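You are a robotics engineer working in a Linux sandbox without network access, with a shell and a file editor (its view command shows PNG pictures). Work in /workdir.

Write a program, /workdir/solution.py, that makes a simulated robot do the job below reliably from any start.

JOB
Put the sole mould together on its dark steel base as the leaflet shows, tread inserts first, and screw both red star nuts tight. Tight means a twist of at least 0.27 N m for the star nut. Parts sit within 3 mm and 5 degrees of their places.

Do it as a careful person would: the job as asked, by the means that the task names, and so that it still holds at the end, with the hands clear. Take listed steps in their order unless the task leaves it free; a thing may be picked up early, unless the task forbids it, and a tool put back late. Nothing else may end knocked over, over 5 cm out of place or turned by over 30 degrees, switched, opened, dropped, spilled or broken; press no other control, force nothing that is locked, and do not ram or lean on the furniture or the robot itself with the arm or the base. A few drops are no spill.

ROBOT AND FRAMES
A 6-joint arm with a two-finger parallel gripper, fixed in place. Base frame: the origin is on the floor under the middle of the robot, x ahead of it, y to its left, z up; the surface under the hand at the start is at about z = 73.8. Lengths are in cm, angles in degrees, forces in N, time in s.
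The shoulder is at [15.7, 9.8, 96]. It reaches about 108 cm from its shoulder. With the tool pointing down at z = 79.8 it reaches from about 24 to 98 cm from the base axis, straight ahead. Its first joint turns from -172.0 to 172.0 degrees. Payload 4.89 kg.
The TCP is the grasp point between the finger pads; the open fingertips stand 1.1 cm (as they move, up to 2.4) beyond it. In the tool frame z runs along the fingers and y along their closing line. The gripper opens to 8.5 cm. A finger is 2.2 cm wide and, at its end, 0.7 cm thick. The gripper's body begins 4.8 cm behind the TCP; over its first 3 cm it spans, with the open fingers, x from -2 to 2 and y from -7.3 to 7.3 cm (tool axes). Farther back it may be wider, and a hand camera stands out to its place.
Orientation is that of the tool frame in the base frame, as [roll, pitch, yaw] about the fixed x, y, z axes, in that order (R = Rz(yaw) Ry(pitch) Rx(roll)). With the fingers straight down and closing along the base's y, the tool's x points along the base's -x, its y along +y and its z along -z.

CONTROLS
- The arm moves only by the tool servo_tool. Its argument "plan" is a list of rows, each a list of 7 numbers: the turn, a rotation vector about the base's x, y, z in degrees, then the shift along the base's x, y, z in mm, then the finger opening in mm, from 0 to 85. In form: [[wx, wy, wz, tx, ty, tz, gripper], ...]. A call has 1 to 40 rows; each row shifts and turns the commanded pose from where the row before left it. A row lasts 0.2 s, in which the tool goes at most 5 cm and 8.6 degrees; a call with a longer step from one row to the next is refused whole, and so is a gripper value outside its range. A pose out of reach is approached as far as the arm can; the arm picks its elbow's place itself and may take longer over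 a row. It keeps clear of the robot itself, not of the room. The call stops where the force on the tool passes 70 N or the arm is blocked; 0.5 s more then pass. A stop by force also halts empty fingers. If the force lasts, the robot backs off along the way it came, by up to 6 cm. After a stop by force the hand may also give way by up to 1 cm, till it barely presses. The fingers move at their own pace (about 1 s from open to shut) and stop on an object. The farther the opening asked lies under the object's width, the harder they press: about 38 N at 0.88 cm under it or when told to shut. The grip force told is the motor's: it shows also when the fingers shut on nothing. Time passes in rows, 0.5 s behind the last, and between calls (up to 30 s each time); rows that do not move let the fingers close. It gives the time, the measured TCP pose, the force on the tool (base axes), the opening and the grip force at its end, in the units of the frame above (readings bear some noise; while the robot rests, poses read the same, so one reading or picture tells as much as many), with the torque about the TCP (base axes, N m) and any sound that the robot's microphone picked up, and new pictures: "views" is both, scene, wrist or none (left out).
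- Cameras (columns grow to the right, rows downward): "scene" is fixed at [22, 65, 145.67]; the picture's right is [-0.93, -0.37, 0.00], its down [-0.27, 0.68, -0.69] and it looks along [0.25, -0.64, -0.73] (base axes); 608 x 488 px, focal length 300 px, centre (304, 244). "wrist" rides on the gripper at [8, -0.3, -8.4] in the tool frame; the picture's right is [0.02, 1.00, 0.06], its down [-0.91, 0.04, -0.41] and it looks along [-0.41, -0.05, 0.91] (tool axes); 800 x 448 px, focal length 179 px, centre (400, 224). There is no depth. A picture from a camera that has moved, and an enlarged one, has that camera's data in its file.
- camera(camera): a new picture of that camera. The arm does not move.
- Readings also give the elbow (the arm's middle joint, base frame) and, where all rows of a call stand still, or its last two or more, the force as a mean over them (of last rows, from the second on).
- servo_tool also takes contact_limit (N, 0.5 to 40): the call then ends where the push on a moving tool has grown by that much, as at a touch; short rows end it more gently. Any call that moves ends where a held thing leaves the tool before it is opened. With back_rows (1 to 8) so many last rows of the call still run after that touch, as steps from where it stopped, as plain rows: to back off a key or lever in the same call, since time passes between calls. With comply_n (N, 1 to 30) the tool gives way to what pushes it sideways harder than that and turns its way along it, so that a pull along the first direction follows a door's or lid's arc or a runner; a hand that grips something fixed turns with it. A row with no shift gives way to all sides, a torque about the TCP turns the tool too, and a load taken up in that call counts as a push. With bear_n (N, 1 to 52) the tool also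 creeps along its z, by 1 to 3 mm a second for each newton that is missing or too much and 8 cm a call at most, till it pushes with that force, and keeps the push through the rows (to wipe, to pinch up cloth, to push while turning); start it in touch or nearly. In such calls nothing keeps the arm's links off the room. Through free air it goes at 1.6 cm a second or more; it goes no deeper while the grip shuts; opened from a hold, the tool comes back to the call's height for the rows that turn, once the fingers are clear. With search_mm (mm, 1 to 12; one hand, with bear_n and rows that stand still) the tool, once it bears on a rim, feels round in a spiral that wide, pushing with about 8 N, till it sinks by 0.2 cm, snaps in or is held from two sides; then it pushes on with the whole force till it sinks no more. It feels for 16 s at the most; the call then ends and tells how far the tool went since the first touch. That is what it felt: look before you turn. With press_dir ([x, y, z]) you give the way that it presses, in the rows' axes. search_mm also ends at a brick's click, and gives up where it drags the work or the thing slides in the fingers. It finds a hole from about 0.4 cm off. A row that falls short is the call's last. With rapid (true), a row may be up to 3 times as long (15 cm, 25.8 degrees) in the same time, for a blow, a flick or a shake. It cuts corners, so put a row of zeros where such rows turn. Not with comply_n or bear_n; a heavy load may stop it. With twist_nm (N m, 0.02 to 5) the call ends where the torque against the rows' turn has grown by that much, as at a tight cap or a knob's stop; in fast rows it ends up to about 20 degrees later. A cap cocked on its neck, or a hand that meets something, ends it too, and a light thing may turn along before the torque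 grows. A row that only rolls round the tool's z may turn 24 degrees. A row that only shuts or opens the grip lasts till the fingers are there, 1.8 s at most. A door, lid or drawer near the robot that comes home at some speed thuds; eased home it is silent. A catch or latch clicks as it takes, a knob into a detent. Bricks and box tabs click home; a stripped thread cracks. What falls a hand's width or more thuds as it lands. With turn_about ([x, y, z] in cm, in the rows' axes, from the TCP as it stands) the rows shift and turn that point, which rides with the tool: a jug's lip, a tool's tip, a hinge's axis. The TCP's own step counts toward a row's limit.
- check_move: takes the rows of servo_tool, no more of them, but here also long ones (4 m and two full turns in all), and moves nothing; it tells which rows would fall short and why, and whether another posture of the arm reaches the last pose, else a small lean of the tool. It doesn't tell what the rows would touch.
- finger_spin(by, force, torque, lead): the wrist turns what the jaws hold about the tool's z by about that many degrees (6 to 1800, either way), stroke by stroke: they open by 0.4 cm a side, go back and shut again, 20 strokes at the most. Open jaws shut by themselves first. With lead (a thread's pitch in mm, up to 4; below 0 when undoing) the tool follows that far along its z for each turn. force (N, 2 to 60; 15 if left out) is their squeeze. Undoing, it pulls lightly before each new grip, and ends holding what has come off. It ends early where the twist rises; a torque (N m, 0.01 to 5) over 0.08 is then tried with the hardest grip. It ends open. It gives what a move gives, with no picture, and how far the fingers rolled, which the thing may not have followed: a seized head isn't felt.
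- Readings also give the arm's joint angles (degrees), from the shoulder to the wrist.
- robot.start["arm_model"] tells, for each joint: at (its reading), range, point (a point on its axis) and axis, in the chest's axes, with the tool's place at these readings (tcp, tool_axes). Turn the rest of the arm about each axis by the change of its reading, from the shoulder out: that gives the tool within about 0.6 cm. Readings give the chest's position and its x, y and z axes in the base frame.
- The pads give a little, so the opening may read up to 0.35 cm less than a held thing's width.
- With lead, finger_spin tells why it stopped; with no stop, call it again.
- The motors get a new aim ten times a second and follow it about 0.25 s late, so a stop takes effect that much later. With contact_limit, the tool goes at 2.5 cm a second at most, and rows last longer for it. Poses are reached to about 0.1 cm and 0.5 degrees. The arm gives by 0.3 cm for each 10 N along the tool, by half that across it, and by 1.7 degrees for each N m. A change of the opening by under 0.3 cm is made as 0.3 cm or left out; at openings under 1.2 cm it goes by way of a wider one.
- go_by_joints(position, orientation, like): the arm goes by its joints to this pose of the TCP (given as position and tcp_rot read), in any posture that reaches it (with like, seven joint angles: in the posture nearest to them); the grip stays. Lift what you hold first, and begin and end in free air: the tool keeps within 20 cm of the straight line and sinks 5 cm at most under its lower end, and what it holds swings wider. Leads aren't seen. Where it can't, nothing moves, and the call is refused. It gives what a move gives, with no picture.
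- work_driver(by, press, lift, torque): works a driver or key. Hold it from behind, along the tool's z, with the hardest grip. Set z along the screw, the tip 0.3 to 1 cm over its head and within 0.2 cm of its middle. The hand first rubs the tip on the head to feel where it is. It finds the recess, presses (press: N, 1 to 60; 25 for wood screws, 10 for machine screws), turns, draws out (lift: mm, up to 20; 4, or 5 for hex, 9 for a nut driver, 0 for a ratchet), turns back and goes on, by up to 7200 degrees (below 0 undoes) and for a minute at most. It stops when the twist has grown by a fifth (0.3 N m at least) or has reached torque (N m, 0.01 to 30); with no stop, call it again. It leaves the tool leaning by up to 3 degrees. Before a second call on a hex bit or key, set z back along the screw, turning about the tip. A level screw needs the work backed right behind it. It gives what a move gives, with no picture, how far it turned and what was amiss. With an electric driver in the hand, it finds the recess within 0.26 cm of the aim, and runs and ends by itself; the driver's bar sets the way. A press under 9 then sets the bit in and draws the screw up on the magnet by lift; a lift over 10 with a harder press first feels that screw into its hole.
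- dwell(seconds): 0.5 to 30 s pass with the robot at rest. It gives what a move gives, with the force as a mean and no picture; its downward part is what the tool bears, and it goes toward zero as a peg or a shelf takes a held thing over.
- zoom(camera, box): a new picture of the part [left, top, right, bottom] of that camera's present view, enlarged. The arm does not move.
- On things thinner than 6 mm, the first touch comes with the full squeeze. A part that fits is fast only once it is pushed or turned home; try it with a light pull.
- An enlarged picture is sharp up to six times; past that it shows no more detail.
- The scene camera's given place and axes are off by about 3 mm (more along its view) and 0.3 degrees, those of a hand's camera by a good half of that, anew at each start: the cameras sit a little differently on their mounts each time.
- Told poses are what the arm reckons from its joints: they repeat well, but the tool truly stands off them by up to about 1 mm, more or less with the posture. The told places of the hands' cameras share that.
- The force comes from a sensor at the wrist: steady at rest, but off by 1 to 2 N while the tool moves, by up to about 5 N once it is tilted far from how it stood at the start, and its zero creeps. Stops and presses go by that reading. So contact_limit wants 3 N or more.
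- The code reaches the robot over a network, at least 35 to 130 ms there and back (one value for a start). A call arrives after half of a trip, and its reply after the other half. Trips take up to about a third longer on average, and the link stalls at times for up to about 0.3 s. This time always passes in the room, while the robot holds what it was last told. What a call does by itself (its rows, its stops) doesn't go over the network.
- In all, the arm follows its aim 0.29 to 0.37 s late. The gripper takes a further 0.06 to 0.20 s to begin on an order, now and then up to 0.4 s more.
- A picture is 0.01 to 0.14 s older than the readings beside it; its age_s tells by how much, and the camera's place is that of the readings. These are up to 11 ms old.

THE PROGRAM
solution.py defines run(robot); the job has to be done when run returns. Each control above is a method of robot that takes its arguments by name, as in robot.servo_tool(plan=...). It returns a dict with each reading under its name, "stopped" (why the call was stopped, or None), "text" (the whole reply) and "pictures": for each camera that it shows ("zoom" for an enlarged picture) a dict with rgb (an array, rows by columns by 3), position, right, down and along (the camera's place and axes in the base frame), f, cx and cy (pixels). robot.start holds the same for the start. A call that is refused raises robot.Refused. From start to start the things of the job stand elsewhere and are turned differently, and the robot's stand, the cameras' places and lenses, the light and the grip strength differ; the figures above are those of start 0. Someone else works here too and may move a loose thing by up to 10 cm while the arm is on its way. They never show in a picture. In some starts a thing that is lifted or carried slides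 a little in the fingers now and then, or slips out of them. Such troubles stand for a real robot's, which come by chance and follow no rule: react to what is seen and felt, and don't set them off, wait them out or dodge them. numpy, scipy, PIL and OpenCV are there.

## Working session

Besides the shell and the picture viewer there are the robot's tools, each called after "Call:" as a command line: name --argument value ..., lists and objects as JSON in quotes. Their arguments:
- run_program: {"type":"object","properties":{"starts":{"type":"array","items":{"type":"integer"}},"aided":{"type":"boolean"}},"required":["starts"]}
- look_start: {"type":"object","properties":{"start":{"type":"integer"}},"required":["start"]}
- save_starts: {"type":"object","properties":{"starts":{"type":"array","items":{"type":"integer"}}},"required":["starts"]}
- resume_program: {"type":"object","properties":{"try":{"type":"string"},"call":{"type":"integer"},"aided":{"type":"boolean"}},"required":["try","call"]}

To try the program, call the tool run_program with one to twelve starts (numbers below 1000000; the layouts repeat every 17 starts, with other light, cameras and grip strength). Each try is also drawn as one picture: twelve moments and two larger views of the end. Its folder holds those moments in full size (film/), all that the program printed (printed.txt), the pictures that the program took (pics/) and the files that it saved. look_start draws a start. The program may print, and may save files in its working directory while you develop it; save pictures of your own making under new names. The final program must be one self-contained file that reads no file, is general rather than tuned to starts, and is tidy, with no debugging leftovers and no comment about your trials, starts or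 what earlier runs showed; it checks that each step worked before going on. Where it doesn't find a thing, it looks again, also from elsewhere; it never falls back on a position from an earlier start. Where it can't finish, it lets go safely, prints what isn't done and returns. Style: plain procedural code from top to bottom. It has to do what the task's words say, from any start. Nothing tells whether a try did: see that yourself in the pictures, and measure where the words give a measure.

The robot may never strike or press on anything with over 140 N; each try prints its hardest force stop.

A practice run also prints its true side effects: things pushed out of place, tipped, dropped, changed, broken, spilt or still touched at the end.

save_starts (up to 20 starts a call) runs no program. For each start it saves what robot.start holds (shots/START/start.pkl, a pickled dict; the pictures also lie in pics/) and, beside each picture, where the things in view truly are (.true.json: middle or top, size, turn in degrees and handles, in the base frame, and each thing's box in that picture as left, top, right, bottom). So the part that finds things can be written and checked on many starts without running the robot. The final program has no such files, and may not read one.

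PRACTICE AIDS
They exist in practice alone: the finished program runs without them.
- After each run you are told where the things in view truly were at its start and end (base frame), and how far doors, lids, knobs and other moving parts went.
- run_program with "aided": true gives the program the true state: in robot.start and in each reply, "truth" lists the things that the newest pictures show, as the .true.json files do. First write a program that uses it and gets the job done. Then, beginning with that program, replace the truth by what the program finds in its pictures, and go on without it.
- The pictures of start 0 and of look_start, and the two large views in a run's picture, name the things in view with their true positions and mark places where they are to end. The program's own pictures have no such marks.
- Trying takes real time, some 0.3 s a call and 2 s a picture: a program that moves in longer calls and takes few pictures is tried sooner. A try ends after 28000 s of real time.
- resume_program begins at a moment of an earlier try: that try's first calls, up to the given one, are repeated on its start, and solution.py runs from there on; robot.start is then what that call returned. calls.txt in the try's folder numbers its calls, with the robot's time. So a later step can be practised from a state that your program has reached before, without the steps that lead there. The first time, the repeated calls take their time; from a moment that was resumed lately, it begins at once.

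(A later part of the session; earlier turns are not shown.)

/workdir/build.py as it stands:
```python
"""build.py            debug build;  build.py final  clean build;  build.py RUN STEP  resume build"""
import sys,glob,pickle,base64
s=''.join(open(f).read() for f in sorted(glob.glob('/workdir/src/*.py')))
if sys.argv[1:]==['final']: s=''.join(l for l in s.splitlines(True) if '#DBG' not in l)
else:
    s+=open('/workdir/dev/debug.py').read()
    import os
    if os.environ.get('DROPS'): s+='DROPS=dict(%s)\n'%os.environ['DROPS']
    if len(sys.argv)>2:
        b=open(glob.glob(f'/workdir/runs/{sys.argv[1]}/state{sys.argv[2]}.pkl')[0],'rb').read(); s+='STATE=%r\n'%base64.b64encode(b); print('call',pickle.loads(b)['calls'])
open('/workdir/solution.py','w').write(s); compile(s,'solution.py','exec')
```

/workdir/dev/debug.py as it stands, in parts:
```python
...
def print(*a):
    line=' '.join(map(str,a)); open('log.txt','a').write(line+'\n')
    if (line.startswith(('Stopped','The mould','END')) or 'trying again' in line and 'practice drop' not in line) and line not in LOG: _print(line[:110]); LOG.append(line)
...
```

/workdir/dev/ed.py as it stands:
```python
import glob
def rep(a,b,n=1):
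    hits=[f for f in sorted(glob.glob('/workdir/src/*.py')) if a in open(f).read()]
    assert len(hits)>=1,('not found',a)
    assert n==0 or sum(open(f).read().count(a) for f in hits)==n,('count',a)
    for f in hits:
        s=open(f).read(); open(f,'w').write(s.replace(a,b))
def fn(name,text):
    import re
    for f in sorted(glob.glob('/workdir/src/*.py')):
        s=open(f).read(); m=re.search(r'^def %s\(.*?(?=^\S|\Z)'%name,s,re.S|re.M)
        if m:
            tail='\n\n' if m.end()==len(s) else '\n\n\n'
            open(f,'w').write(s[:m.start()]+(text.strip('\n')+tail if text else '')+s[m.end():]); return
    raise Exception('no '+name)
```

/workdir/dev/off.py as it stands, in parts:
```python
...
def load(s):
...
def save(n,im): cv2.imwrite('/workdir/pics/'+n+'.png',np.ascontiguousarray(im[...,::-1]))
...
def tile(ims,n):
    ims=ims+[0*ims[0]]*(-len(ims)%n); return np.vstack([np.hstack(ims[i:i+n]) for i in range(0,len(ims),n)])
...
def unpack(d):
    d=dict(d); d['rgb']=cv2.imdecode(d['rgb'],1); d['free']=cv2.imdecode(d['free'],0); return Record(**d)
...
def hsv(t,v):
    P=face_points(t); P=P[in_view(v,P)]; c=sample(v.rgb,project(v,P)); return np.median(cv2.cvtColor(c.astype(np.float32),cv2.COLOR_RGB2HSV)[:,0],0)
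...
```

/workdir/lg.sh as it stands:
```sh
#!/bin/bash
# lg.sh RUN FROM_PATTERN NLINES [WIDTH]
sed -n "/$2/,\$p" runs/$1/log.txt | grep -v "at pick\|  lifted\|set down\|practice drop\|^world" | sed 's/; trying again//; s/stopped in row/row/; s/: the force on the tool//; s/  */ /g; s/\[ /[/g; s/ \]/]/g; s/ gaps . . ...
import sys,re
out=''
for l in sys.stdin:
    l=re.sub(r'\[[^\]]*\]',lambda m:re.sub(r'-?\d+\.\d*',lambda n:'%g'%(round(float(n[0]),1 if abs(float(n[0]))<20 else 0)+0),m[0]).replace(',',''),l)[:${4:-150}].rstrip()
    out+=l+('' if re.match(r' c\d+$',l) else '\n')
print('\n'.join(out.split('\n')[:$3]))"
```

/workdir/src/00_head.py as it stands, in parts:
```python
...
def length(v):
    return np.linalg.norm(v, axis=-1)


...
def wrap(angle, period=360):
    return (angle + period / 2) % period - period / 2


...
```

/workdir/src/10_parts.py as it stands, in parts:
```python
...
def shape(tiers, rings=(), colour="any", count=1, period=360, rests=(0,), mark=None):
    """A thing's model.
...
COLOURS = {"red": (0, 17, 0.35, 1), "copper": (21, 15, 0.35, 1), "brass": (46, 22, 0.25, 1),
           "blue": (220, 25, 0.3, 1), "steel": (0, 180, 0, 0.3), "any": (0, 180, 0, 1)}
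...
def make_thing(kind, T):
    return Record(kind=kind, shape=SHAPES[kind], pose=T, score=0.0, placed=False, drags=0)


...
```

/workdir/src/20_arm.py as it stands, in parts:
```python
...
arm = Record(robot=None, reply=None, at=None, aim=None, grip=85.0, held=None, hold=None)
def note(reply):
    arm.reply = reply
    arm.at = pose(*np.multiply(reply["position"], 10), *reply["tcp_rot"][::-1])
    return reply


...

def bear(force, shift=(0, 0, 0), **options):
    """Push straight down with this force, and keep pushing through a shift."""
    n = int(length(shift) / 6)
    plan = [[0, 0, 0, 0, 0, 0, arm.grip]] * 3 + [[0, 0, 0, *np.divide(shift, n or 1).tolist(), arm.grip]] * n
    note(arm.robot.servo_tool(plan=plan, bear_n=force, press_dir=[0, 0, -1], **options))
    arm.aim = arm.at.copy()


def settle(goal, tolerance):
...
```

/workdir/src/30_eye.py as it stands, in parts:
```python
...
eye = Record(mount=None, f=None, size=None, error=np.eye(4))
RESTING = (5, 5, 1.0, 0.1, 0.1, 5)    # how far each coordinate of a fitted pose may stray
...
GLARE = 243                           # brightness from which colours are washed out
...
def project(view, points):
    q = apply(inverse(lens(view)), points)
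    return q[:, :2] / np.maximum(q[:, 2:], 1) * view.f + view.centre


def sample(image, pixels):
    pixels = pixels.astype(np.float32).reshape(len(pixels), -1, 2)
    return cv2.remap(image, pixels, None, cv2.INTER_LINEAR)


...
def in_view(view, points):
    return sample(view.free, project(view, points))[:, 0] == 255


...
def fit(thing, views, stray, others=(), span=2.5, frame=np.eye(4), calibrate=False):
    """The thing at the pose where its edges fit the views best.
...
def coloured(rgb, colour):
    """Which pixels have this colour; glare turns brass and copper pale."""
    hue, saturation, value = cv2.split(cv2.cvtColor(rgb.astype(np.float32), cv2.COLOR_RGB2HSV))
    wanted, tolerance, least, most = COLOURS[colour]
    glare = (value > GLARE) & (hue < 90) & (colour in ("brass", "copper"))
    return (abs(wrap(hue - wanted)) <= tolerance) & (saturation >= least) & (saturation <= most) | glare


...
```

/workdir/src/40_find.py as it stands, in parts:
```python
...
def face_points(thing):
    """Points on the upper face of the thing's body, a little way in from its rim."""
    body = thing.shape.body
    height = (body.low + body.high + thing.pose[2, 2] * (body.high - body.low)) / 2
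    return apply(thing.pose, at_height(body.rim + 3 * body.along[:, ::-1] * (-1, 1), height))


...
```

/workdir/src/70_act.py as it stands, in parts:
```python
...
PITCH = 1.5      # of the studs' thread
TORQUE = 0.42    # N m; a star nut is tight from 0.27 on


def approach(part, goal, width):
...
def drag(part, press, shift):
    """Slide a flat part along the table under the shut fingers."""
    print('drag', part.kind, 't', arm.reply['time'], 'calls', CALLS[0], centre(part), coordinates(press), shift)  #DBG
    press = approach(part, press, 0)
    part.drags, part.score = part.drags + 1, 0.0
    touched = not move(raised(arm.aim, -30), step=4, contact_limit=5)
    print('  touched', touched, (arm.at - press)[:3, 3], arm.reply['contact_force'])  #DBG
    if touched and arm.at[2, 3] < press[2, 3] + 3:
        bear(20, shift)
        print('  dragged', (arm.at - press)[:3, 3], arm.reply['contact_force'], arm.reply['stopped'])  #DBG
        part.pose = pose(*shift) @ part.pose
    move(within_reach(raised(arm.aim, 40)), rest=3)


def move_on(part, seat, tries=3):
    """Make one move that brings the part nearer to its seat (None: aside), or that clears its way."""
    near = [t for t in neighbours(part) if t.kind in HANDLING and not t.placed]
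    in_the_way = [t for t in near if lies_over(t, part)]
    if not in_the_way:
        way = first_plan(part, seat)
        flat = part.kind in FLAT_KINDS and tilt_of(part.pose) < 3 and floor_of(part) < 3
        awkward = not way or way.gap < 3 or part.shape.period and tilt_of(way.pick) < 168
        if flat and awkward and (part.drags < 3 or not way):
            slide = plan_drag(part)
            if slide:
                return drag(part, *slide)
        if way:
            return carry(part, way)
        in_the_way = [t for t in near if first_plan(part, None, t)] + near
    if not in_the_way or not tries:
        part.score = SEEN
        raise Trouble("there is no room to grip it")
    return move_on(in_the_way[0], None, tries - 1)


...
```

View /workdir/pics/t.png

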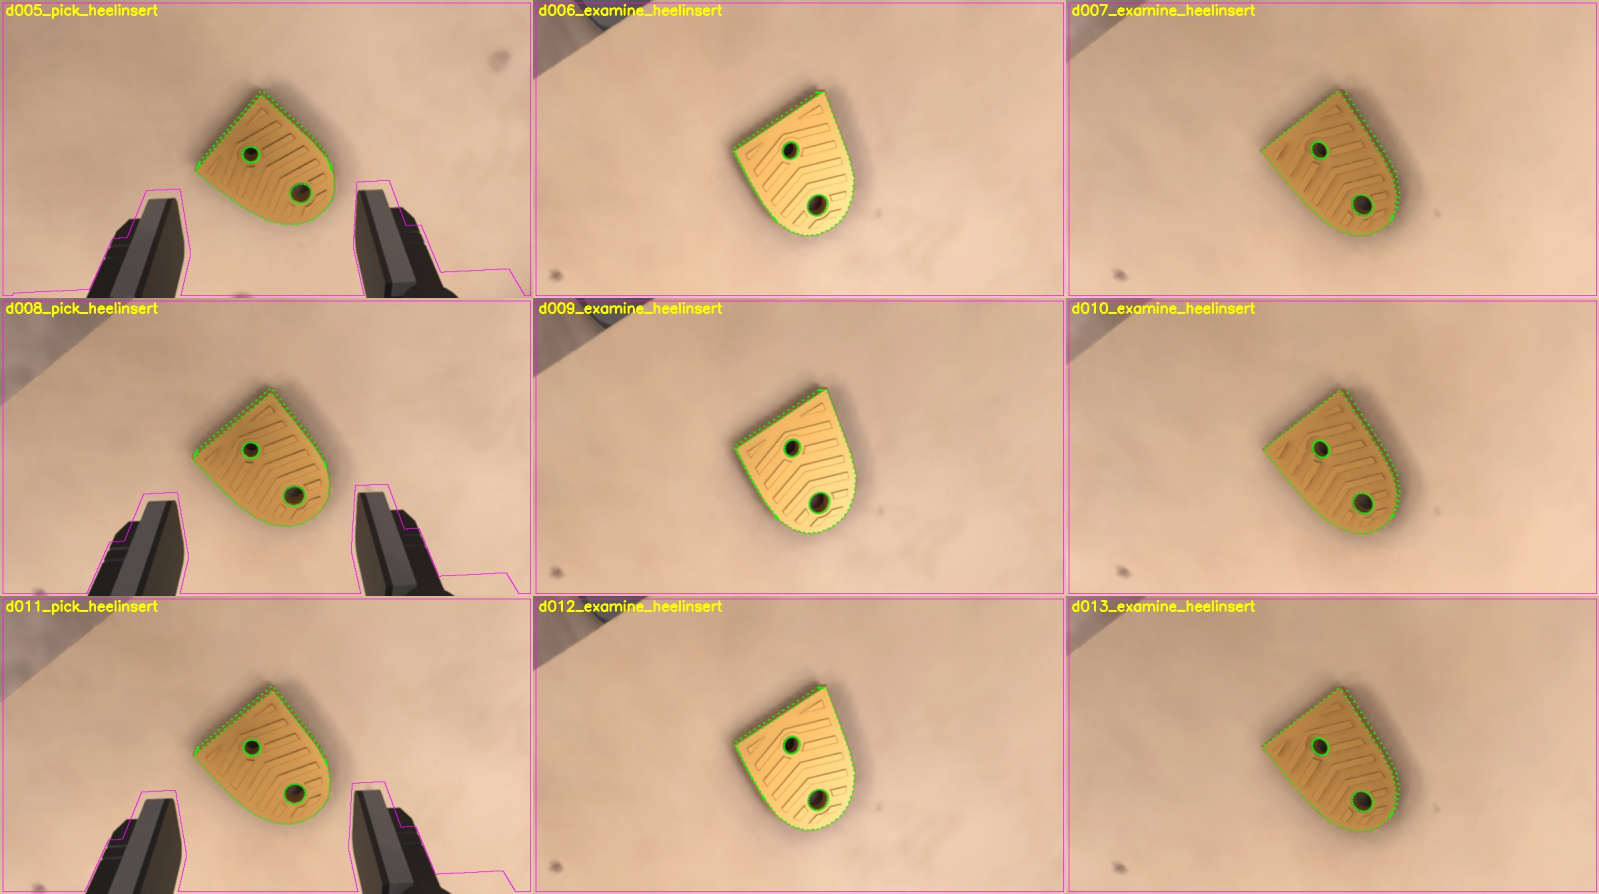

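```bash
cd /workdir && sed -n 76,88p runs/026_start52/calls.txt; cat > solution.py <<'E'
def run(robot):
    def show(tag,r): print(tag,r['time'],r['position'],r['tcp_rot'],r['contact_force'],r['ft_torque'],r['gripper_width'],r['joint angles'],str(r.get('stopped'))[:90])
    show('start',robot.start)
    z=[0]*7
    show('bear',robot.servo_tool(plan=[z]*3,bear_n=20,press_dir=[0,0,-1]))
    for i in range(8):
        try: r=robot.servo_tool(plan=[[0,0,0,1,0,0,0]]*2,bear_n=20,press_dir=[0,0,-1],contact_limit=20)
        except robot.Refused as e:
            print(e); r=robot.servo_tool(plan=[[0,0,0,1,0,0,0]]*2,bear_n=20,press_dir=[0,0,-1])
        show(i,r)
        if r['stopped']: break
    robot.camera(camera='scene'); robot.zoom(camera='wrist',box=[250,150,550,320])
E
```

```text
76 157.8 s zoom
77 168.1 s servo_tool
78 169.6 s servo_tool
79 169.6 s zoom
80 171.8 s servo_tool
81 174.3 s servo_tool
82 175.2 s servo_tool
83 176.2 s servo_tool
84 178.5 s servo_tool
85 180.1 s servo_tool
86 181.9 s servo_tool
87 184.4 s servo_tool
88 186.5 s servo_tool
```

Call:
resume_program --try "026_start52" --call 84 --aided true

```text
start 52: the program ran to its end; ended at 189 s after 11 calls; force stops 0; side effects: wj mould heel is still touched; picture: runs/027_start52/film.png
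truly, at the start (base frame, cm): toe tread insert middle [63.2, 42.6, 74.3], turned -3.0 degrees; waist tread insert middle [34.8, 1.1, 74.3], turned -81.0 degrees; heel tread insert middle [34.9, -6.0, 74.3], turned -172.0 degrees; copper size slug middle [41.7, 34.7, 74.5], turned -145.0 degrees; green dotted mould wall middle [62.6, -40.3, 74.5], turned -97.0 degrees; orange dotted mould wall middle [64.6, 19.7, 74.5], turned -89.0 degrees; mould top plate middle [39.5, -32.0, 75.0], turned -4.0 degrees; guide pin middle [70.4, 29.8, 76.7], turned -178.0 degrees; guide pin middle [70.6, 24.8, 76.7], turned -178.0 degrees; vent pin middle [58.2, 22.7, 74.8], turned 54.0 degrees; sprue bush middle [55.4, 17.7, 75.4], turned 127.0 degrees; clamp collar middle [70.2, -10.8, 74.3], turned 156.0 degrees; guide pin middle [78.1, -33.9, 76.7], turned -178.0 degrees; guide pin middle [78.4, -38.9, 76.7], turned -178.0 degrees; vent pin middle [74.7, -33.2, 74.8], turned 119.0 degrees; star nut middle [54.6, 26.9, 74.9], turned 57.0 degrees
truly, at the end (base frame, cm): toe tread insert middle [63.2, 42.6, 74.3], turned -3.0 degrees; waist tread insert middle [57.6, -10.7, 76.7], turned -88.0 degrees; heel tread insert middle [30.7, -11.0, 74.3], turned -174.0 degrees; green dotted mould wall middle [62.6, -40.3, 74.5], turned -97.0 degrees; orange dotted mould wall middle [64.6, 19.7, 74.5], turned -89.0 degrees; mould top plate middle [39.5, -32.0, 75.0], turned -4.0 degrees; sprue bush middle [55.4, 17.7, 75.4], turned 127.0 degrees; clamp collar middle [70.2, -10.8, 74.3], turned 156.0 degrees; guide pin middle [78.1, -33.9, 76.7], turned -178.0 degrees; guide pin middle [78.4, -38.9, 76.7], turned -178.0 degrees; vent pin middle [74.7, -33.2, 74.8], turned 119.0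 degrees; star nut middle [54.6, 26.9, 74.9], turned 57.0 degrees; star nut middle [49.3, 8.8, 74.9], turned 105.0 degrees
start 178.5 [29.16, -10.62, 77.25] [179.9, -10.3, 147.7] [-0.5, -0.2, 0.6] [0.02, -0.08, -0.03] 0.0 [-52.5, 0.8, 0.0, 154.9, 146.1, 93.5, -20.0] stopped in row 9: the force on the tool changed by as much as was asked; the commanded pos
bear 179.8 [29.16, -10.63, 77.23] [179.9, -10.2, 147.7] [-3.8, 3.9, 21.6] [0.05, -0.04, -0.02] 0.0 [-52.5, 0.9, 0.0, 155.0, 146.3, 93.5, -20.0] None
0 180.9 [29.18, -10.63, 77.23] [-179.8, -10.5, 147.7] [-10.4, 2.6, 23.5] [0.03, 0.1, -0.01] 0.0 [-52.1, 1.1, 0.0, 154.7, 146.0, 93.8, -19.5] None
1 182.2 [29.52, -10.7, 77.25] [-179.8, -10.1, 147.6] [-4.9, -0.3, 19.0] [-0.05, -0.06, -0.03] 0.0 [-51.8, 1.4, 0.0, 154.5, 146.4, 93.5, -19.2] None
2 183.3 [29.54, -10.7, 77.25] [-179.6, -10.5, 147.6] [-11.2, -1.1, 20.0] [-0.06, 0.06, -0.05] 0.0 [-51.5, 1.7, 0.0, 154.1, 145.9, 93.8, -18.8] None
3 184.5 [29.68, -10.65, 77.26] [-179.6, -10.5, 147.6] [-11.7, -1.2, 19.3] [-0.05, 0.09, -0.04] 0.0 [-51.2, 1.8, 0.0, 153.9, 145.9, 93.8, -18.5] None
4 185.6 [29.81, -10.66, 77.26] [-179.6, -10.7, 147.6] [-14.3, 1.8, 23.4] [0.02, 0.13, -0.05] 0.0 [-51.0, 2.0, 0.0, 153.6, 145.5, 93.8, -18.3] None
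5 186.7 [30.41, -10.7, 77.25] [-179.8, -10.0, 147.6] [-4.5, -0.9, 16.7] [0.0, -0.06, -0.09] 0.0 [-50.5, 2.5, 0.0, 153.3, 146.2, 93.3, -17.8] None
6 187.9 [30.42, -10.7, 77.25] [-179.6, -10.3, 147.6] [-10.1, -1.3, 21.4] [-0.08, 0.09, -0.07] 0.0 [-50.1, 2.7, 0.0, 153.0, 146.0, 93.5, -17.5] None
7 189.0 [30.45, -10.7, 77.26] [-179.6, -10.5, 147.6] [-11.6, -1.3, 18.8] [-0.04, 0.12, -0.07] 0.0 [-50.0, 2.8, 0.0, 152.8, 145.7, 93.6, -17.4] None
```

```bash
cd /workdir && cat > solution.py <<'E'
def run(robot):
    def show(tag,r): print(tag,r['time'],r['position'],r['tcp_rot'],r['contact_force'],r['ft_torque'],str(r.get('stopped'))[:75]); return r
    z=[0]*7
    for step,n,opt in ((3,6,dict(contact_limit=30)),(-3,6,dict(contact_limit=30)),(6,4,dict(contact_limit=30)),(-6,4,dict(contact_limit=30)),(3,6,{}),(-3,6,{}),(6,4,{})):
        x0=robot.dwell(seconds=.5)['position'][0]
        if step<0 and x0<30: continue
        show((step,opt),robot.servo_tool(plan=[z]*3+[[0,0,0,step,0,0,0]]*n,bear_n=20,press_dir=[0,0,-1],**opt))
E
```

```text
(no output)
```

Call:
resume_program --try "026_start52" --call 84 --aided true

```text
start 52: the program ran to its end; ended at 196 s after 12 calls; force stops 2, the hardest at 127 N; side effects: wj mould heel is still touched; picture: runs/028_start52/film.png
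truly, at the start (base frame, cm): toe tread insert middle [63.2, 42.6, 74.3], turned -3.0 degrees; waist tread insert middle [34.8, 1.1, 74.3], turned -81.0 degrees; heel tread insert middle [34.9, -6.0, 74.3], turned -172.0 degrees; copper size slug middle [41.7, 34.7, 74.5], turned -145.0 degrees; green dotted mould wall middle [62.6, -40.3, 74.5], turned -97.0 degrees; orange dotted mould wall middle [64.6, 19.7, 74.5], turned -89.0 degrees; mould top plate middle [39.5, -32.0, 75.0], turned -4.0 degrees; guide pin middle [70.4, 29.8, 76.7], turned -178.0 degrees; guide pin middle [70.6, 24.8, 76.7], turned -178.0 degrees; vent pin middle [58.2, 22.7, 74.8], turned 54.0 degrees; sprue bush middle [55.4, 17.7, 75.4], turned 127.0 degrees; clamp collar middle [70.2, -10.8, 74.3], turned 156.0 degrees; guide pin middle [78.1, -33.9, 76.7], turned -178.0 degrees; guide pin middle [78.4, -38.9, 76.7], turned -178.0 degrees; vent pin middle [74.7, -33.2, 74.8], turned 119.0 degrees; star nut middle [54.6, 26.9, 74.9], turned 57.0 degrees
truly, at the end (base frame, cm): toe tread insert middle [63.2, 42.6, 74.3], turned -3.0 degrees; waist tread insert middle [57.6, -10.7, 76.7], turned -88.0 degrees; heel tread insert middle [31.2, -11.0, 74.3], turned -174.0 degrees; green dotted mould wall middle [62.6, -40.3, 74.5], turned -97.0 degrees; orange dotted mould wall middle [64.6, 19.7, 74.5], turned -89.0 degrees; mould top plate middle [39.5, -32.0, 75.0], turned -4.0 degrees; sprue bush middle [55.4, 17.7, 75.4], turned 127.0 degrees; clamp collar middle [70.2, -10.8, 74.3], turned 156.0 degrees; guide pin middle [78.1, -33.9, 76.7], turned -178.0 degrees; guide pin middle [78.4, -38.9, 76.7], turned -178.0 degrees; vent pin middle [74.7, -33.2, 74.8], turned 119.0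 degrees; star nut middle [54.6, 26.9, 74.9], turned 57.0 degrees; star nut middle [49.3, 8.8, 74.9], turned 105.0 degrees
(3, {'contact_limit': 30}) 181.3 [29.68, -10.61, 77.23] [-179.9, -10.4, 147.7] [1.2, 0.6, 7.8] [0.02, -0.11, -0.01] stopped in row 7: the force on the tool changed by as much as was asked; th
(6, {'contact_limit': 30}) 185.1 [29.76, -10.71, 77.25] [-179.4, -10.6, 147.5] [0.1, -0.3, 10.3] [-0.01, -0.21, -0.04] stopped in row 6: the force on the tool passed its limit at 127 N (the read
(3, {}) 189.0 [30.07, -10.7, 77.25] [-179.5, -10.7, 147.5] [0.8, -0.9, 2.5] [0.02, -0.09, 0.0] stopped in row 7: the force on the tool passed its limit at 105 N (the read
(-3, {}) 192.6 [28.58, -10.85, 77.23] [-179.4, -9.9, 147.7] [9.8, 0.3, 18.8] [-0.05, -0.3, 0.04] None
(6, {}) 195.9 [30.46, -10.83, 77.25] [-178.9, -10.8, 147.5] [-7.2, -0.9, 21.3] [-0.1, -0.05, -0.01] None
```

```bash
cd /workdir && cat > solution.py <<'E'
def run(robot):
    def show(tag,r): print(tag,r['position'],r['tcp_rot'],r['contact_force'],str(r.get('stopped'))[:75]); return r
    z=[0]*7; r=robot.start
    for N in (8,8,8,12,12,12,16,16,20,20):
        r=show((N,'out'),robot.servo_tool(plan=[z]*3+[[0,0,0,4,0,0,0]]*8,bear_n=N,press_dir=[0,0,-1],contact_limit=30))
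        back=(29.16-r['position'][0])*10
        r=robot.servo_tool(plan=[z]*3+[[0,0,0,back/8,0,0,0]]*8,bear_n=N,press_dir=[0,0,-1],contact_limit=30)
        if r['stopped']: show((N,'back'),r)
E
```

```text
(no output)
```

Call:
resume_program --try "026_start52" --call 84 --aided true

```text
start 52: the program ran to its end; ended at 234 s after 20 calls; force stops 3, the hardest at 83 N; side effects: wj mould heel is still touched; picture: runs/029_start52/film.png
truly, at the start (base frame, cm): toe tread insert middle [63.2, 42.6, 74.3], turned -3.0 degrees; waist tread insert middle [34.8, 1.1, 74.3], turned -81.0 degrees; heel tread insert middle [34.9, -6.0, 74.3], turned -172.0 degrees; copper size slug middle [41.7, 34.7, 74.5], turned -145.0 degrees; green dotted mould wall middle [62.6, -40.3, 74.5], turned -97.0 degrees; orange dotted mould wall middle [64.6, 19.7, 74.5], turned -89.0 degrees; mould top plate middle [39.5, -32.0, 75.0], turned -4.0 degrees; guide pin middle [70.4, 29.8, 76.7], turned -178.0 degrees; guide pin middle [70.6, 24.8, 76.7], turned -178.0 degrees; vent pin middle [58.2, 22.7, 74.8], turned 54.0 degrees; sprue bush middle [55.4, 17.7, 75.4], turned 127.0 degrees; clamp collar middle [70.2, -10.8, 74.3], turned 156.0 degrees; guide pin middle [78.1, -33.9, 76.7], turned -178.0 degrees; guide pin middle [78.4, -38.9, 76.7], turned -178.0 degrees; vent pin middle [74.7, -33.2, 74.8], turned 119.0 degrees; star nut middle [54.6, 26.9, 74.9], turned 57.0 degrees
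truly, at the end (base frame, cm): toe tread insert middle [63.2, 42.6, 74.3], turned -3.0 degrees; waist tread insert middle [57.6, -10.7, 76.7], turned -88.0 degrees; heel tread insert middle [31.8, -11.0, 74.3], turned -172.0 degrees; green dotted mould wall middle [62.6, -40.3, 74.5], turned -97.0 degrees; orange dotted mould wall middle [64.6, 19.7, 74.5], turned -89.0 degrees; mould top plate middle [39.5, -32.0, 75.0], turned -4.0 degrees; vent pin middle [58.2, 22.7, 74.8], turned 54.0 degrees; sprue bush middle [55.4, 17.7, 75.4], turned 127.0 degrees; clamp collar middle [70.2, -10.8, 74.3], turned 156.0 degrees; guide pin middle [78.1, -33.9, 76.7], turned -178.0 degrees; guide pin middle [78.4, -38.9, 76.7], turned -178.0 degrees; vent pin middle [74.7, -33.2, 74.8], turned 119.0 degrees; star nut middle [54.6, 26.9, 74.9], turned 57.0 degrees; star nut middle [49.3, 8.8, 74.9], turned 105.0 degrees
(8, 'out') [29.68, -10.65, 77.24] [179.9, -10.3, 147.7] [-0.7, -0.4, 2.5] stopped in row 7: the force on the tool passed its limit at 70 N (the readi
(8, 'out') [32.25, -10.64, 77.26] [-179.9, -10.4, 147.7] [-5.2, -0.4, 8.3] None
(8, 'out') [32.38, -10.65, 77.24] [-179.9, -10.4, 147.7] [-5.6, 0.0, 9.9] None
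(12, 'out') [29.93, -10.64, 77.28] [180.0, -10.3, 147.7] [0.9, -1.3, 1.1] stopped in row 7: the force on the tool passed its limit at 78 N (the readi
(12, 'out') [30.53, -10.67, 77.25] [-180.0, -10.4, 147.7] [-2.2, 3.8, 16.9] stopped in row 9: the force on the tool changed by as much as was asked; th
(12, 'out') [31.17, -10.73, 77.27] [-180.0, -10.4, 147.7] [0.7, -0.8, 1.9] stopped in row 11: the force on the tool passed its limit at 83 N (the read
(16, 'out') [32.21, -10.86, 77.23] [-179.6, -10.5, 147.6] [-8.6, -2.0, 17.8] None
(16, 'out') [32.29, -10.82, 77.23] [-179.6, -10.7, 147.6] [-11.7, -0.7, 18.9] None
(20, 'out') [32.25, -10.83, 77.22] [-179.5, -10.8, 147.6] [-14.1, -0.4, 22.4] None
(20, 'out') [32.42, -10.87, 77.22] [-179.5, -10.8, 147.6] [-14.1, -1.0, 22.3] None
```

```bash
cd /workdir/dev && cat > e.py <<'E'
from ed import *
fn('bear','''def bear(force, shift=(0, 0, 0), **options):
    """Push straight down with this force, and keep pushing through a shift."""
    n = int(length(shift) / 4)
    slide = [0, 0, 0, *np.divide(shift, n or 1).tolist(), arm.grip]
    plan = [[0, 0, 0, 0, 0, 0, arm.grip]] * 3 + [slide] * n
    note(arm.robot.servo_tool(plan=plan, bear_n=force, press_dir=[0, 0, -1], **options))
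    arm.aim = arm.at.copy()
''')
rep('''        bear(20, shift)
''','''        bear(13, shift, contact_limit=30)
        part.drags += DRAGS * bool(arm.reply["stopped"])
''')
rep('(part.drags < 3 or not way)','(part.drags < DRAGS or not way)')
rep('''TORQUE = 0.42    # N m; a star nut is tight from 0.27 on
''','''TORQUE = 0.42    # N m; a star nut is tight from 0.27 on
DRAGS = 3        # how often a part is slid along before an awkward grip is accepted
''')
E
python e.py; cd ..; python build.py
```

```text
(no output)
```

Call:
run_program --starts '[57,58,59,60,61,62]'

```text
start 57: the program ran to its end; ended at 1352 s after 618 calls; force stops 0; side effects: none; picture: runs/030_start57/film.png
truly, at the start (base frame, cm): toe tread insert middle [94.2, -20.9, 75.4], turned -119.0 degrees; waist tread insert middle [84.4, 40.1, 75.4], turned 163.0 degrees; heel tread insert middle [56.8, 39.5, 75.4], turned 174.0 degrees; copper size slug middle [75.1, 27.0, 75.6], turned -155.0 degrees; green dotted mould wall middle [76.5, -30.2, 75.7], turned 80.0 degrees; orange dotted mould wall middle [67.0, 44.3, 75.7], turned -62.0 degrees; mould top plate middle [44.9, -24.8, 76.2], turned 66.0 degrees; guide pin middle [75.7, 47.4, 77.9], turned -177.0 degrees; guide pin middle [76.0, 42.4, 77.9], turned -177.0 degrees; vent pin middle [56.5, 46.9, 76.0], turned 138.0 degrees; sprue bush middle [57.6, 25.5, 76.6], turned 168.0 degrees; clamp collar middle [78.3, 53.5, 75.4], turned 66.0 degrees; guide pin middle [83.8, -16.3, 77.9], turned -177.0 degrees; guide pin middle [84.1, -21.3, 77.9], turned -177.0 degrees; vent pin middle [70.0, -26.8, 76.0], turned -12.0 degrees; clamp collar middle [55.8, 60.4, 75.4], turned -166.0 degrees
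truly, at the end (base frame, cm): green dotted mould wall middle [60.3, 7.2, 78.1], turned -87.0 degrees; orange dotted mould wall middle [66.0, 7.4, 78.1], turned -88.0 degrees; mould top plate middle [63.1, 7.2, 80.0], turned 93.0 degrees; guide pin middle [58.4, 14.1, 78.1], turned 167.0 degrees; guide pin middle [67.2, 14.4, 78.1], turned 167.0 degrees; vent pin middle [62.9, 12.5, 79.8], turned -26.0 degrees; sprue bush middle [63.1, 7.3, 80.7], turned 140.0 degrees; guide pin middle [67.9, 0.5, 78.1], turned -162.0 degrees; guide pin middle [59.1, 0.1, 78.1], turned -163.0 degrees; vent pin middle [63.3, 2.1, 79.8], turned -55.0 degrees; clamp collar middle [63.6, -3.8, 80.0], turned 139.0 degrees; star nut middle [63.7, -3.8, 81.5], turned -125.0 degrees; star nut middle [62.6, 18.3, 81.5], turned -115.0 degrees; mould leaflet middle [94.5, 8.8, 88.2], turned -87.0 degrees
waist insert: the fingers did not close on it; trying again
The mould is assembled and both star nuts are tight.
END calls 618 real 1090 cpu 127 MB 275

start 58: the program ran to its end; ended at 1340 s after 630 calls; force stops 0; side effects: none; picture: runs/030_start58/film.png
truly, at the start (base frame, cm): toe tread insert middle [48.2, -9.9, 74.7], turned 172.0 degrees; waist tread insert middle [57.0, 14.5, 74.7], turned 94.0 degrees; heel tread insert middle [57.2, 22.5, 74.7], turned 109.0 degrees; copper size slug middle [76.4, -11.6, 74.9], turned 108.0 degrees; green dotted mould wall middle [70.2, -39.4, 75.0], turned -92.0 degrees; orange dotted mould wall middle [68.2, 17.1, 75.0], turned 99.0 degrees; mould top plate middle [51.6, -32.9, 75.5], turned -26.0 degrees; guide pin middle [75.1, 26.5, 77.2], turned -179.0 degrees; guide pin middle [75.2, 21.5, 77.2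], turned -179.0 degrees; vent pin middle [65.6, 23.8, 75.8], turned 69.0 degrees; sprue bush middle [46.6, 25.4, 75.9], turned 23.0 degrees; clamp collar middle [71.2, 0.8, 74.7], turned -116.0 degrees; guide pin middle [80.9, -37.5, 77.2], turned -179.0 degrees; guide pin middle [81.0, -42.5, 77.2], turned -179.0 degrees; vent pin middle [68.0, -50.7, 75.3], turned 46.0 degrees; clamp collar middle [76.6, 34.0, 74.7], turned 64.0 degrees
truly, at the end (base frame, cm): green dotted mould wall middle [58.4, -13.2, 77.4], turned -89.0 degrees; orange dotted mould wall middle [64.0, -13.1, 77.4], turned -89.0 degrees; mould top plate middle [61.1, -13.2, 79.3], turned -89.0 degrees; guide pin middle [56.6, -6.3, 77.4], turned 137.0 degrees; guide pin middle [65.4, -6.2, 77.4], turned 166.0 degrees; vent pin middle [61.2, -18.4, 79.1], turned 162.0 degrees; sprue bush middle [61.1, -13.1, 80.0], turned -46.0 degrees; guide pin middle [65.6, -20.1, 77.4], turned -179.0 degrees; guide pin middle [56.8, -20.3, 77.4], turned -164.0 degrees; vent pin middle [61.0, -7.9, 79.1], turned 17.0 degrees; clamp collar middle [61.2, -24.3, 79.3], turned 21.0 degrees; star nut middle [61.0, -2.1, 80.8], turned 5.0 degrees; star nut middle [61.3, -24.3, 80.8], turned -77.0 degrees; mould leaflet middle [92.8, -14.5, 87.5], turned -89.0 degrees
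The mould is assembled and both star nuts are tight.
END calls 630 real 1164 cpu 139 MB 274

start 59: the program ran to its end; ended at 695 s after 417 calls; force stops 0; side effects: none; picture: runs/030_start59/film.png
truly, at the start (base frame, cm): toe tread insert middle [46.7, -4.9, 74.3], turned -5.0 degrees; waist tread insert middle [63.8, 55.0, 74.3], turned -9.0 degrees; heel tread insert middle [39.4, 22.6, 74.3], turned -9.0 degrees; copper size slug middle [86.4, -25.9, 74.5], turned 167.0 degrees; green dotted mould wall middle [55.0, -14.6, 74.5], turned 18.0 degrees; orange dotted mould wall middle [63.7, 38.4, 74.5], turned -84.0 degrees; mould top plate middle [50.2, -38.2, 75.0], turned -94.0 degrees; guide pin middle [68.5, 45.3, 76.7], turned -177.0 degrees; guide pin middle [68.7, 40.3, 76.7], turned -177.0 degrees; vent pin middle [74.2, 32.8, 74.8], turned 8.0 degrees; sprue bush middle [46.3, 49.4, 75.4], turned 2.0 degrees; clamp collar middle [46.6, 44.5, 74.3], turned 64.0 degrees; guide pin middle [76.4, -18.4, 76.7], turned -177.0 degrees; guide pin middle [76.7, -23.4, 76.7], turned -177.0 degrees; clamp collar middle [45.9, 8.7, 74.3], turned -22.0 degrees; star nut middle [34.4, 9.3, 74.9], turned -14.0 degrees
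truly, at the end (base frame, cm): green dotted mould wall middle [53.0, 5.1, 76.9], turned -87.0 degrees; orange dotted mould wall middle [58.7, 5.3, 76.9], turned -88.0 degrees; mould top plate middle [55.8, 5.2, 78.8], turned -88.0 degrees; vent pin middle [74.2, 32.8, 74.8], turned 8.0 degrees; clamp collar middle [45.9, 8.7, 74.3], turned -22.0 degrees; star nut middle [34.4, 9.3, 74.9], turned -14.0 degrees; star nut middle [67.0, 24.8, 74.9], turned -18.0 degrees; mould leaflet middle [87.3, 6.5, 87.1], turned -89.0 degrees
vent pin: it is no longer where it was; trying again
Stopped: the vent pin could not be put in its seat. Not done: vent pin, sprue bush, collar, star nut, tighteni
END calls 417 real 602 cpu 94 MB 271

start 60: the program ran to its end; ended at 1219 s after 565 calls; force stops 0; side effects: none; picture: runs/030_start60/film.png
truly, at the start (base frame, cm): toe tread insert middle [38.8, 24.4, 74.2], turned -137.0 degrees; waist tread insert middle [76.0, 42.4, 74.2], turned 40.0 degrees; heel tread insert middle [69.0, -2.9, 74.2], turned 47.0 degrees; copper size slug middle [65.8, 9.1, 74.4], turned -101.0 degrees; green dotted mould wall middle [83.6, -50.2, 74.4], turned 81.0 degrees; orange dotted mould wall middle [54.2, 30.2, 74.4], turned -57.0 degrees; mould top plate middle [34.9, -11.1, 74.9], turned 130.0 degrees; guide pin middle [68.8, 32.3, 76.6], turned 180.0 degrees; guide pin middle [68.8, 27.3, 76.6], turned 180.0 degrees; vent pin middle [78.1, 22.8, 74.7], turned -17.0 degrees; sprue bush middle [69.8, 47.2, 75.3], turned 126.0 degrees; clamp collar middle [32.0, 7.6, 74.2], turned 81.0 degrees; guide pin middle [73.3, -31.7, 76.6], turned 180.0 degrees; guide pin middle [73.2, -36.7, 76.6], turned 180.0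 degrees; vent pin middle [68.3, -13.4, 74.7], turned -42.0 degrees; clamp collar middle [60.9, -26.5, 74.2], turned -161.0 degrees
truly, at the end (base frame, cm): green dotted mould wall middle [51.1, -6.9, 76.8], turned -90.0 degrees; orange dotted mould wall middle [56.9, -7.1, 76.8], turned -91.0 degrees; mould top plate middle [54.0, -7.0, 78.7], turned 90.0 degrees; guide pin middle [49.7, 0.0, 76.8], turned 147.0 degrees; guide pin middle [58.5, -0.1, 76.8], turned 147.0 degrees; vent pin middle [54.0, -12.1, 78.5], turned -92.0 degrees; sprue bush middle [54.0, -7.0, 79.5], turned 67.0 degrees; guide pin middle [58.3, -14.1, 76.8], turned 179.0 degrees; guide pin middle [49.6, -14.0, 76.8], turned -166.0 degrees; vent pin middle [54.0, -1.7, 78.5], turned -87.0 degrees; clamp collar middle [54.0, -18.2, 78.8], turned -143.0 degrees; star nut middle [53.9, -18.1, 80.3], turned -78.0 degrees; star nut middle [54.1, 4.1, 80.3], turned 5.0 degrees; mould leaflet middle [85.8, -10.6, 87.0], turned -91.0 degrees
The mould is assembled and both star nuts are tight.
END calls 565 real 1012 cpu 95 MB 270

start 61: the program ran to its end; ended at 1257 s after 573 calls; force stops 0; side effects: none; picture: runs/030_start61/film.png
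truly, at the start (base frame, cm): toe tread insert middle [49.6, 4.7, 73.5], turned 162.0 degrees; waist tread insert middle [87.7, 51.0, 73.5], turned 40.0 degrees; heel tread insert middle [78.0, 0.0, 73.5], turned 98.0 degrees; copper size slug middle [57.2, 43.5, 73.7], turned -137.0 degrees; green dotted mould wall middle [79.0, -15.4, 73.7], turned 88.0 degrees; orange dotted mould wall middle [49.8, 25.2, 73.7], turned 82.0 degrees; mould top plate middle [50.7, -29.7, 74.2], turned -121.0 degrees; guide pin middle [78.8, 44.4, 75.9], turned -177.0 degrees; guide pin middle [79.0, 39.4, 75.9], turned -177.0 degrees; vent pin middle [65.5, 27.3, 74.1], turned -163.0 degrees; sprue bush middle [76.7, 10.8, 74.6], turned 73.0 degrees; clamp collar middle [56.0, -5.4, 73.5], turned 68.0 degrees; guide pin middle [86.9, -19.3, 75.9], turned -177.0 degrees; guide pin middle [87.1, -24.3, 75.9], turned -177.0 degrees; vent pin middle [86.0, 4.0, 74.1], turned -176.0 degrees; clamp collar middle [62.9, 25.8, 73.5], turned 142.0 degrees
truly, at the end (base frame, cm): green dotted mould wall middle [63.4, 4.0, 76.1], turned -87.0 degrees; orange dotted mould wall middle [69.2, 4.3, 76.1], turned -87.0 degrees; mould top plate middle [66.2, 4.2, 78.0], turned -87.0 degrees; guide pin middle [61.5, 11.0, 76.2], turned 172.0 degrees; guide pin middle [70.3, 11.4, 76.1], turned 169.0 degrees; vent pin middle [65.9, 9.4, 77.8], turned 95.0 degrees; sprue bush middle [66.2, 4.3, 78.7], turned 61.0 degrees; clamp collar middle [66.8, -6.9, 78.1], turned 69.0 degrees; guide pin middle [71.0, -2.5, 76.2], turned -163.0 degrees; guide pin middle [62.2, -3.0, 76.2], turned -166.0 degrees; vent pin middle [66.4, -0.9, 77.8], turned 129.0 degrees; star nut middle [65.7, 15.3, 79.6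], turned 4.0 degrees; star nut middle [66.8, -6.9, 79.6], turned -140.0 degrees; mould leaflet middle [97.6, 5.8, 86.3], turned -87.0 degrees
The mould is assembled and both star nuts are tight.
END calls 573 real 1066 cpu 119 MB 269

start 62: the program ran to its end; ended at 1247 s after 548 calls; force stops 0; side effects: none; picture: runs/030_start62/film.png
truly, at the start (base frame, cm): toe tread insert middle [43.6, 62.6, 74.5], turned 16.0 degrees; waist tread insert middle [33.8, 57.9, 74.5], turned -131.0 degrees; heel tread insert middle [60.8, 28.7, 74.5], turned 112.0 degrees; copper size slug middle [43.1, 44.3, 74.7], turned 3.0 degrees; green dotted mould wall middle [92.6, -25.4, 74.7], turned 71.0 degrees; orange dotted mould wall middle [38.8, 27.4, 74.7], turned -78.0 degrees; mould top plate middle [41.1, -32.2, 75.2], turned 176.0 degrees; guide pin middle [65.5, 45.4, 76.9], turned -173.0 degrees; vent pin middle [48.9, 36.6, 75.0], turned 69.0 degrees; sprue bush middle [66.4, 24.5, 75.6], turned -16.0 degrees; clamp collar middle [53.8, 63.9, 74.5], turned 21.0 degrees; guide pin middle [77.3, -12.7, 76.9], turned -173.0 degrees; vent pin middle [54.1, -12.5, 75.0], turned -23.0 degrees; clamp collar middle [71.5, -18.9, 74.5], turned 61.0 degrees; star nut middle [76.1, 49.0, 75.1], turned -175.0 degrees; star nut middle [39.3, -4.8, 75.1], turned 11.0 degrees
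truly, at the end (base frame, cm): green dotted mould wall middle [52.4, 9.1, 77.1], turned -83.0 degrees; mould top plate middle [55.1, 9.4, 79.0], turned 97.0 degrees; guide pin middle [50.0, 15.8, 77.1], turned 156.0 degrees; guide pin middle [58.7, 16.9, 77.1], turned 172.0 degrees; vent pin middle [54.5, 14.6, 78.8], turned -31.0 degrees; sprue bush middle [55.1, 9.5, 79.7], turned -41.0 degrees; clamp collar middle [56.4, -1.6, 79.1], turned -46.0 degrees; guide pin middle [60.3, 2.9, 77.1], turned 156.0 degrees; guide pin middle [51.6, 1.9, 77.1], turned -159.0 degrees; vent pin middle [55.6, 4.3, 78.8], turned -59.0 degrees; star nut middle [56.4, -1.6, 80.6], turned -15.0 degrees; star nut middle [53.8, 20.4, 80.6], turned -159.0 degrees; mould leaflet middle [83.4, 12.2, 87.3], turned -86.0 degrees
toe insert: the fingers did not close on it; trying again
The mould is assembled and both star nuts are tight.
END calls 548 real 1034 cpu 86 MB 270
```

```bash
cd /workdir && ./lg.sh 030_start59 "^top plate t" 24; cd dev; python - <<'E'
from off import *
fs=sorted(glob.glob('../runs/030_start59/d0*vent*.jpg'))[:6]
save('t',tile([cv2.resize(cv2.imread(f)[...,::-1],(533,298),interpolation=cv2.INTER_AREA) for f in fs],3))
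E
```

```text
top plate @ 295 at [502 -381 742] tilt 0 cost 3.3 pick [502 -381 771 -94 0 0] put [558 52 809 -87 0 0]
 close look 0.97 [0 0 0] [0 0 0]
 gripped 28.1 of 28.2 28.9 [-0.1 -0.8 -0.3]
 hold 0.88 [-0.3 0 0.1] [-0.1 0.2 -0.1] 28.1
 over [559 52] [-0.6 0.3 29] [0 0.1 -0.5] drop 0.5 [0.1 -1 -7.4] 540.4
 down [558 53] -0.0 [0.6 -1.8 -7] [0.3 0.1 0] None 544.3
 after 0.89 [-0.2 0 0] [0 0 -0.3]
 c321 examine [(90 0 38) (90 0 38) (88 0 38)]
== step 11 calls 321 real 493 cpu 69 MB 271
 c325 examine [(98 0 0) (98 0 0) (33 180 0)]
vent pin @ 325 at [742 328 752] tilt 0 cost 3.7 pick [742 328 771 15 0 0] put [556 104 809 -72 0 0]
 close look 0.57 [3.3 1.2 -6.1] [-21 87 22]
vent pin: it is no longer where it was
 c333 examine [(98 0 0) (38 86 2) (32 87 -0.2)]
vent pin @ 333 at [742 328 753] tilt 0 cost 3.7 pick [742 328 771 15.1 0 0] put [556 104 809 -72 0 0]
 close look 0.53 [2.4 0.6 -6.4] [122 6.8 -127]
vent pin: it is no longer where it was
 c341 examine [(96 0 0.3) (33 80 -1.5) (32 96 2)]
vent pin @ 341 at [742 328 753] tilt 0 cost 3.7 pick [742 328 771 14.9 0 0] put [556 104 809 -72 0 0]
 close look 0.57 [2.2 0.8 -6.8] [111 22 -117]
vent pin: it is no longer where it was
 c349 examine [(98 0 -0.2) (33 94 1.5) (31 90 1.2)]
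vent pin @ 349 at [742 328 752] tilt 0 cost 3.7 pick [742 328 771 14.9 0 0] put [556 104 809 -72 0 0]
 close look 0.54 [2.4 0.8 -6.4] [109 26 -115]
```

View /workdir/pics/t.png

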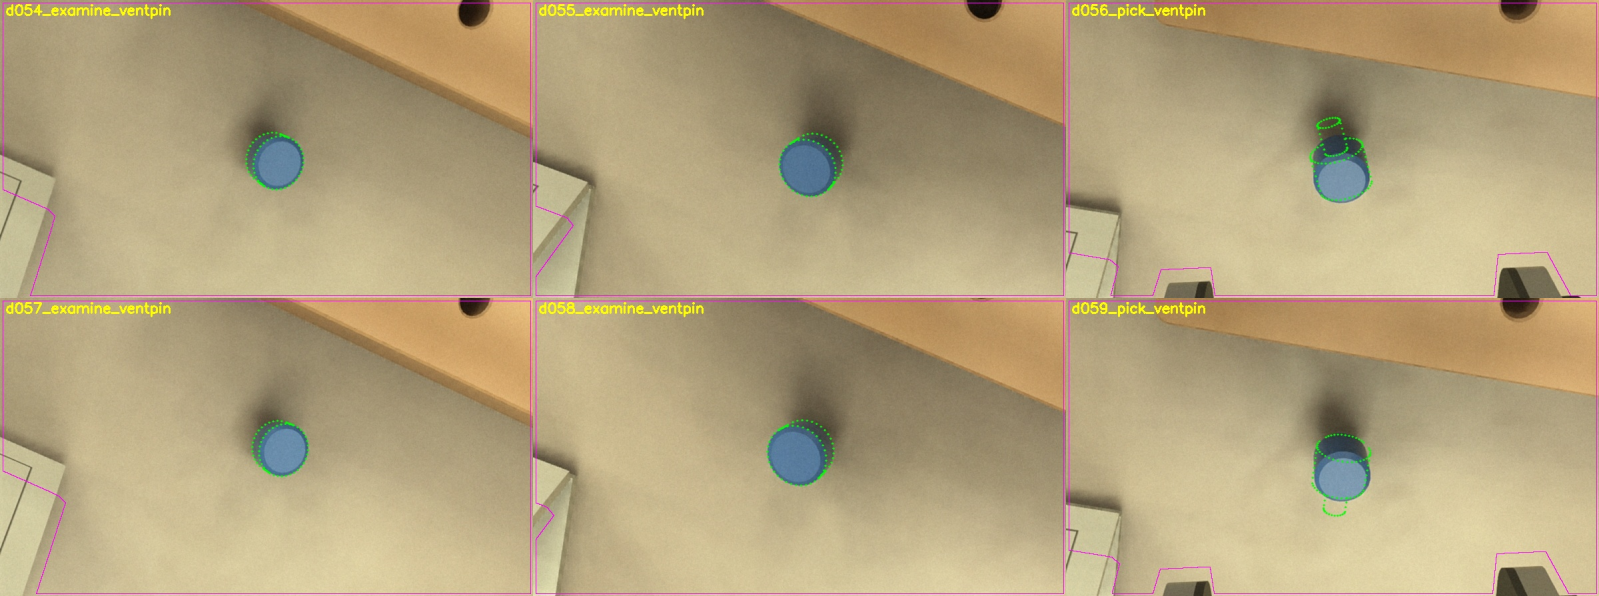

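```bash
cd /workdir/dev && cat > t42.py <<'E'
from off import *
R={}
for run in sorted(glob.glob('../runs/02[1-6]*')+glob.glob('../runs/030*')):
    for f in sorted(glob.glob(run+'/d[0-9]*_[pe]*.pkl')):
        d=pickle.load(open(f,'rb'))
        if not d['things']: continue
        k,p=d['things'][0]; eye.error=d['error']; v=unpack(d['view']); t=make_thing(k,p)
        if fit(t,[v],RESTING).score<.8: continue
        P=face_points(t); P=P[in_view(v,P)]
        if not len(P): continue
        rgb=sample(v.rgb,project(v,P)); w=np.where(rgb.max(2)>GLARE,.15,1)
        R.setdefault(t.shape.colour,[]).append((np.average(coloured(rgb,t.shape.colour),weights=w),*hsv(t,v),f[8:-4]))
pickle.dump(R,open('t42.pkl','wb'))
for c,L in R.items():
    L.sort(); A=np.array([l[:4] for l in L]); print(c,len(L),'fail',(A[:,0]<=.4).sum(),'hue',np.percentile(wrap(A[:,1]-COLOURS[c][0]),[0,1,50,99,100]),'sat',np.percentile(A[:,2],[0,1,5,50,95,99,100]))
    for l in L[:6]: print('   ',np.array(l[:4]),l[4])
E
time python t42.py
```

```text
brass 706 fail 0 hue [-14.8  -14.4   -4.27  14.    18.84] sat [0.22 0.28 0.38 0.59 0.73 0.78 0.78]
    [  0.76  41.88   0.4  236.  ] 026_start56/d000_pick_waistinsert
    [  0.78  48.29   0.48 171.  ] 023_start20/d006_pick_waistinsert
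    [  0.88  40.     0.52 225.  ] 023_start19/d003_pick_waistinsert
    [  0.88  58.1    0.38 192.  ] 023_start20/d009_examine_waistinsert
    [  0.88  60.     0.35 188.  ] 021_start20/d000_examine_waistinsert
    [  0.89  58.     0.37 190.  ] 021_start20/d005_examine_waistinsert
copper 219 fail 7 hue [-9.98 -7.25  2.22 22.68 36.17] sat [0.14 0.16 0.43 0.64 0.78 0.79 0.79]
    [ 0.   30.    0.14 56.  ] 024_start35/d075_examine_sizeslug
    [ 0.   33.03  0.16 54.  ] 024_start35/d087_examine_sizeslug
    [ 0.   33.03  0.16 48.5 ] 024_start35/d163_examine_sizeslug
    [ 0.   33.33  0.15 54.  ] 024_start35/d081_examine_sizeslug
    [ 0.   33.33  0.16 53.  ] 024_start35/d079_examine_sizeslug
    [ 0.03 30.88  0.17 49.  ] 024_start35/d169_examine_sizeslug
steel 913 fail 2 hue [-180.   -179.24   25.71  172.87  176.  ] sat [0.   0.   0.   0.08 0.16 0.19 0.52]
    [  0.   216.92   0.52 224.  ] 024_start35/d203_examine_guidepin
    [  0.   217.14   0.52 199.  ] 024_start35/d199_examine_guidepin
    [  0.97 255.     0.03 191.5 ] 030_start58/d034_pick_orangewall
    [  0.98  60.     0.02 255.  ] 022_start30/d058_examine_greenwall
    [  0.98  60.     0.07 251.  ] 022_start30/d077_examine_greenwall
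    [  0.98  50.53   0.05 254.  ] 023_start30/d052_examine_orangewall
blue 426 fail 7 hue [-12.96 -12.76  -0.51  10.16  10.49] sat [0.29 0.29 0.36 0.52 0.59 0.61 0.62]
    [  0.03 230.36   0.29 193.5 ] 026_start53/d081_pick_ventpin
    [  0.14 230.2    0.29 176.  ] 026_start53/d075_pick_ventpin
    [  0.17 229.91   0.29 175.  ] 026_start53/d078_pick_ventpin
    [  0.17 230.18   0.29 180.  ] 026_start53/d096_pick_ventpin
    [  0.17 230.18   0.29 185.  ] 026_start53/d087_pick_ventpin
    [  0.22 230.49   0.3  172.5 ] 026_start53/d090_pick_ventpin
red 260 fail 0 hue [-8.28 -7.92  1.68 11.7  12.73] sat [0.46 0.47 0.5  0.62 0.73 0.77 0.79]
    [  0.65  11.13   0.62 162.  ] 025_start33/d120_pick_starnut
    [  0.74  10.99   0.51 145.  ] 023_start20/d137_pick_starnut
    [  0.74  11.64   0.5  145.  ] 023_start20/d134_pick_starnut
    [  0.75   0.88   0.62 193.  ] 025_start38/d119_pick_starnut
    [  0.95   0.98   0.62 185.  ] 025_start38/d098_pick_starnut
    [  0.97   9.11   0.6  126.  ] 023_start20/d125_examine_starnut
real	1m9.836s
user	1m2.179s
sys	0m0.994s
```

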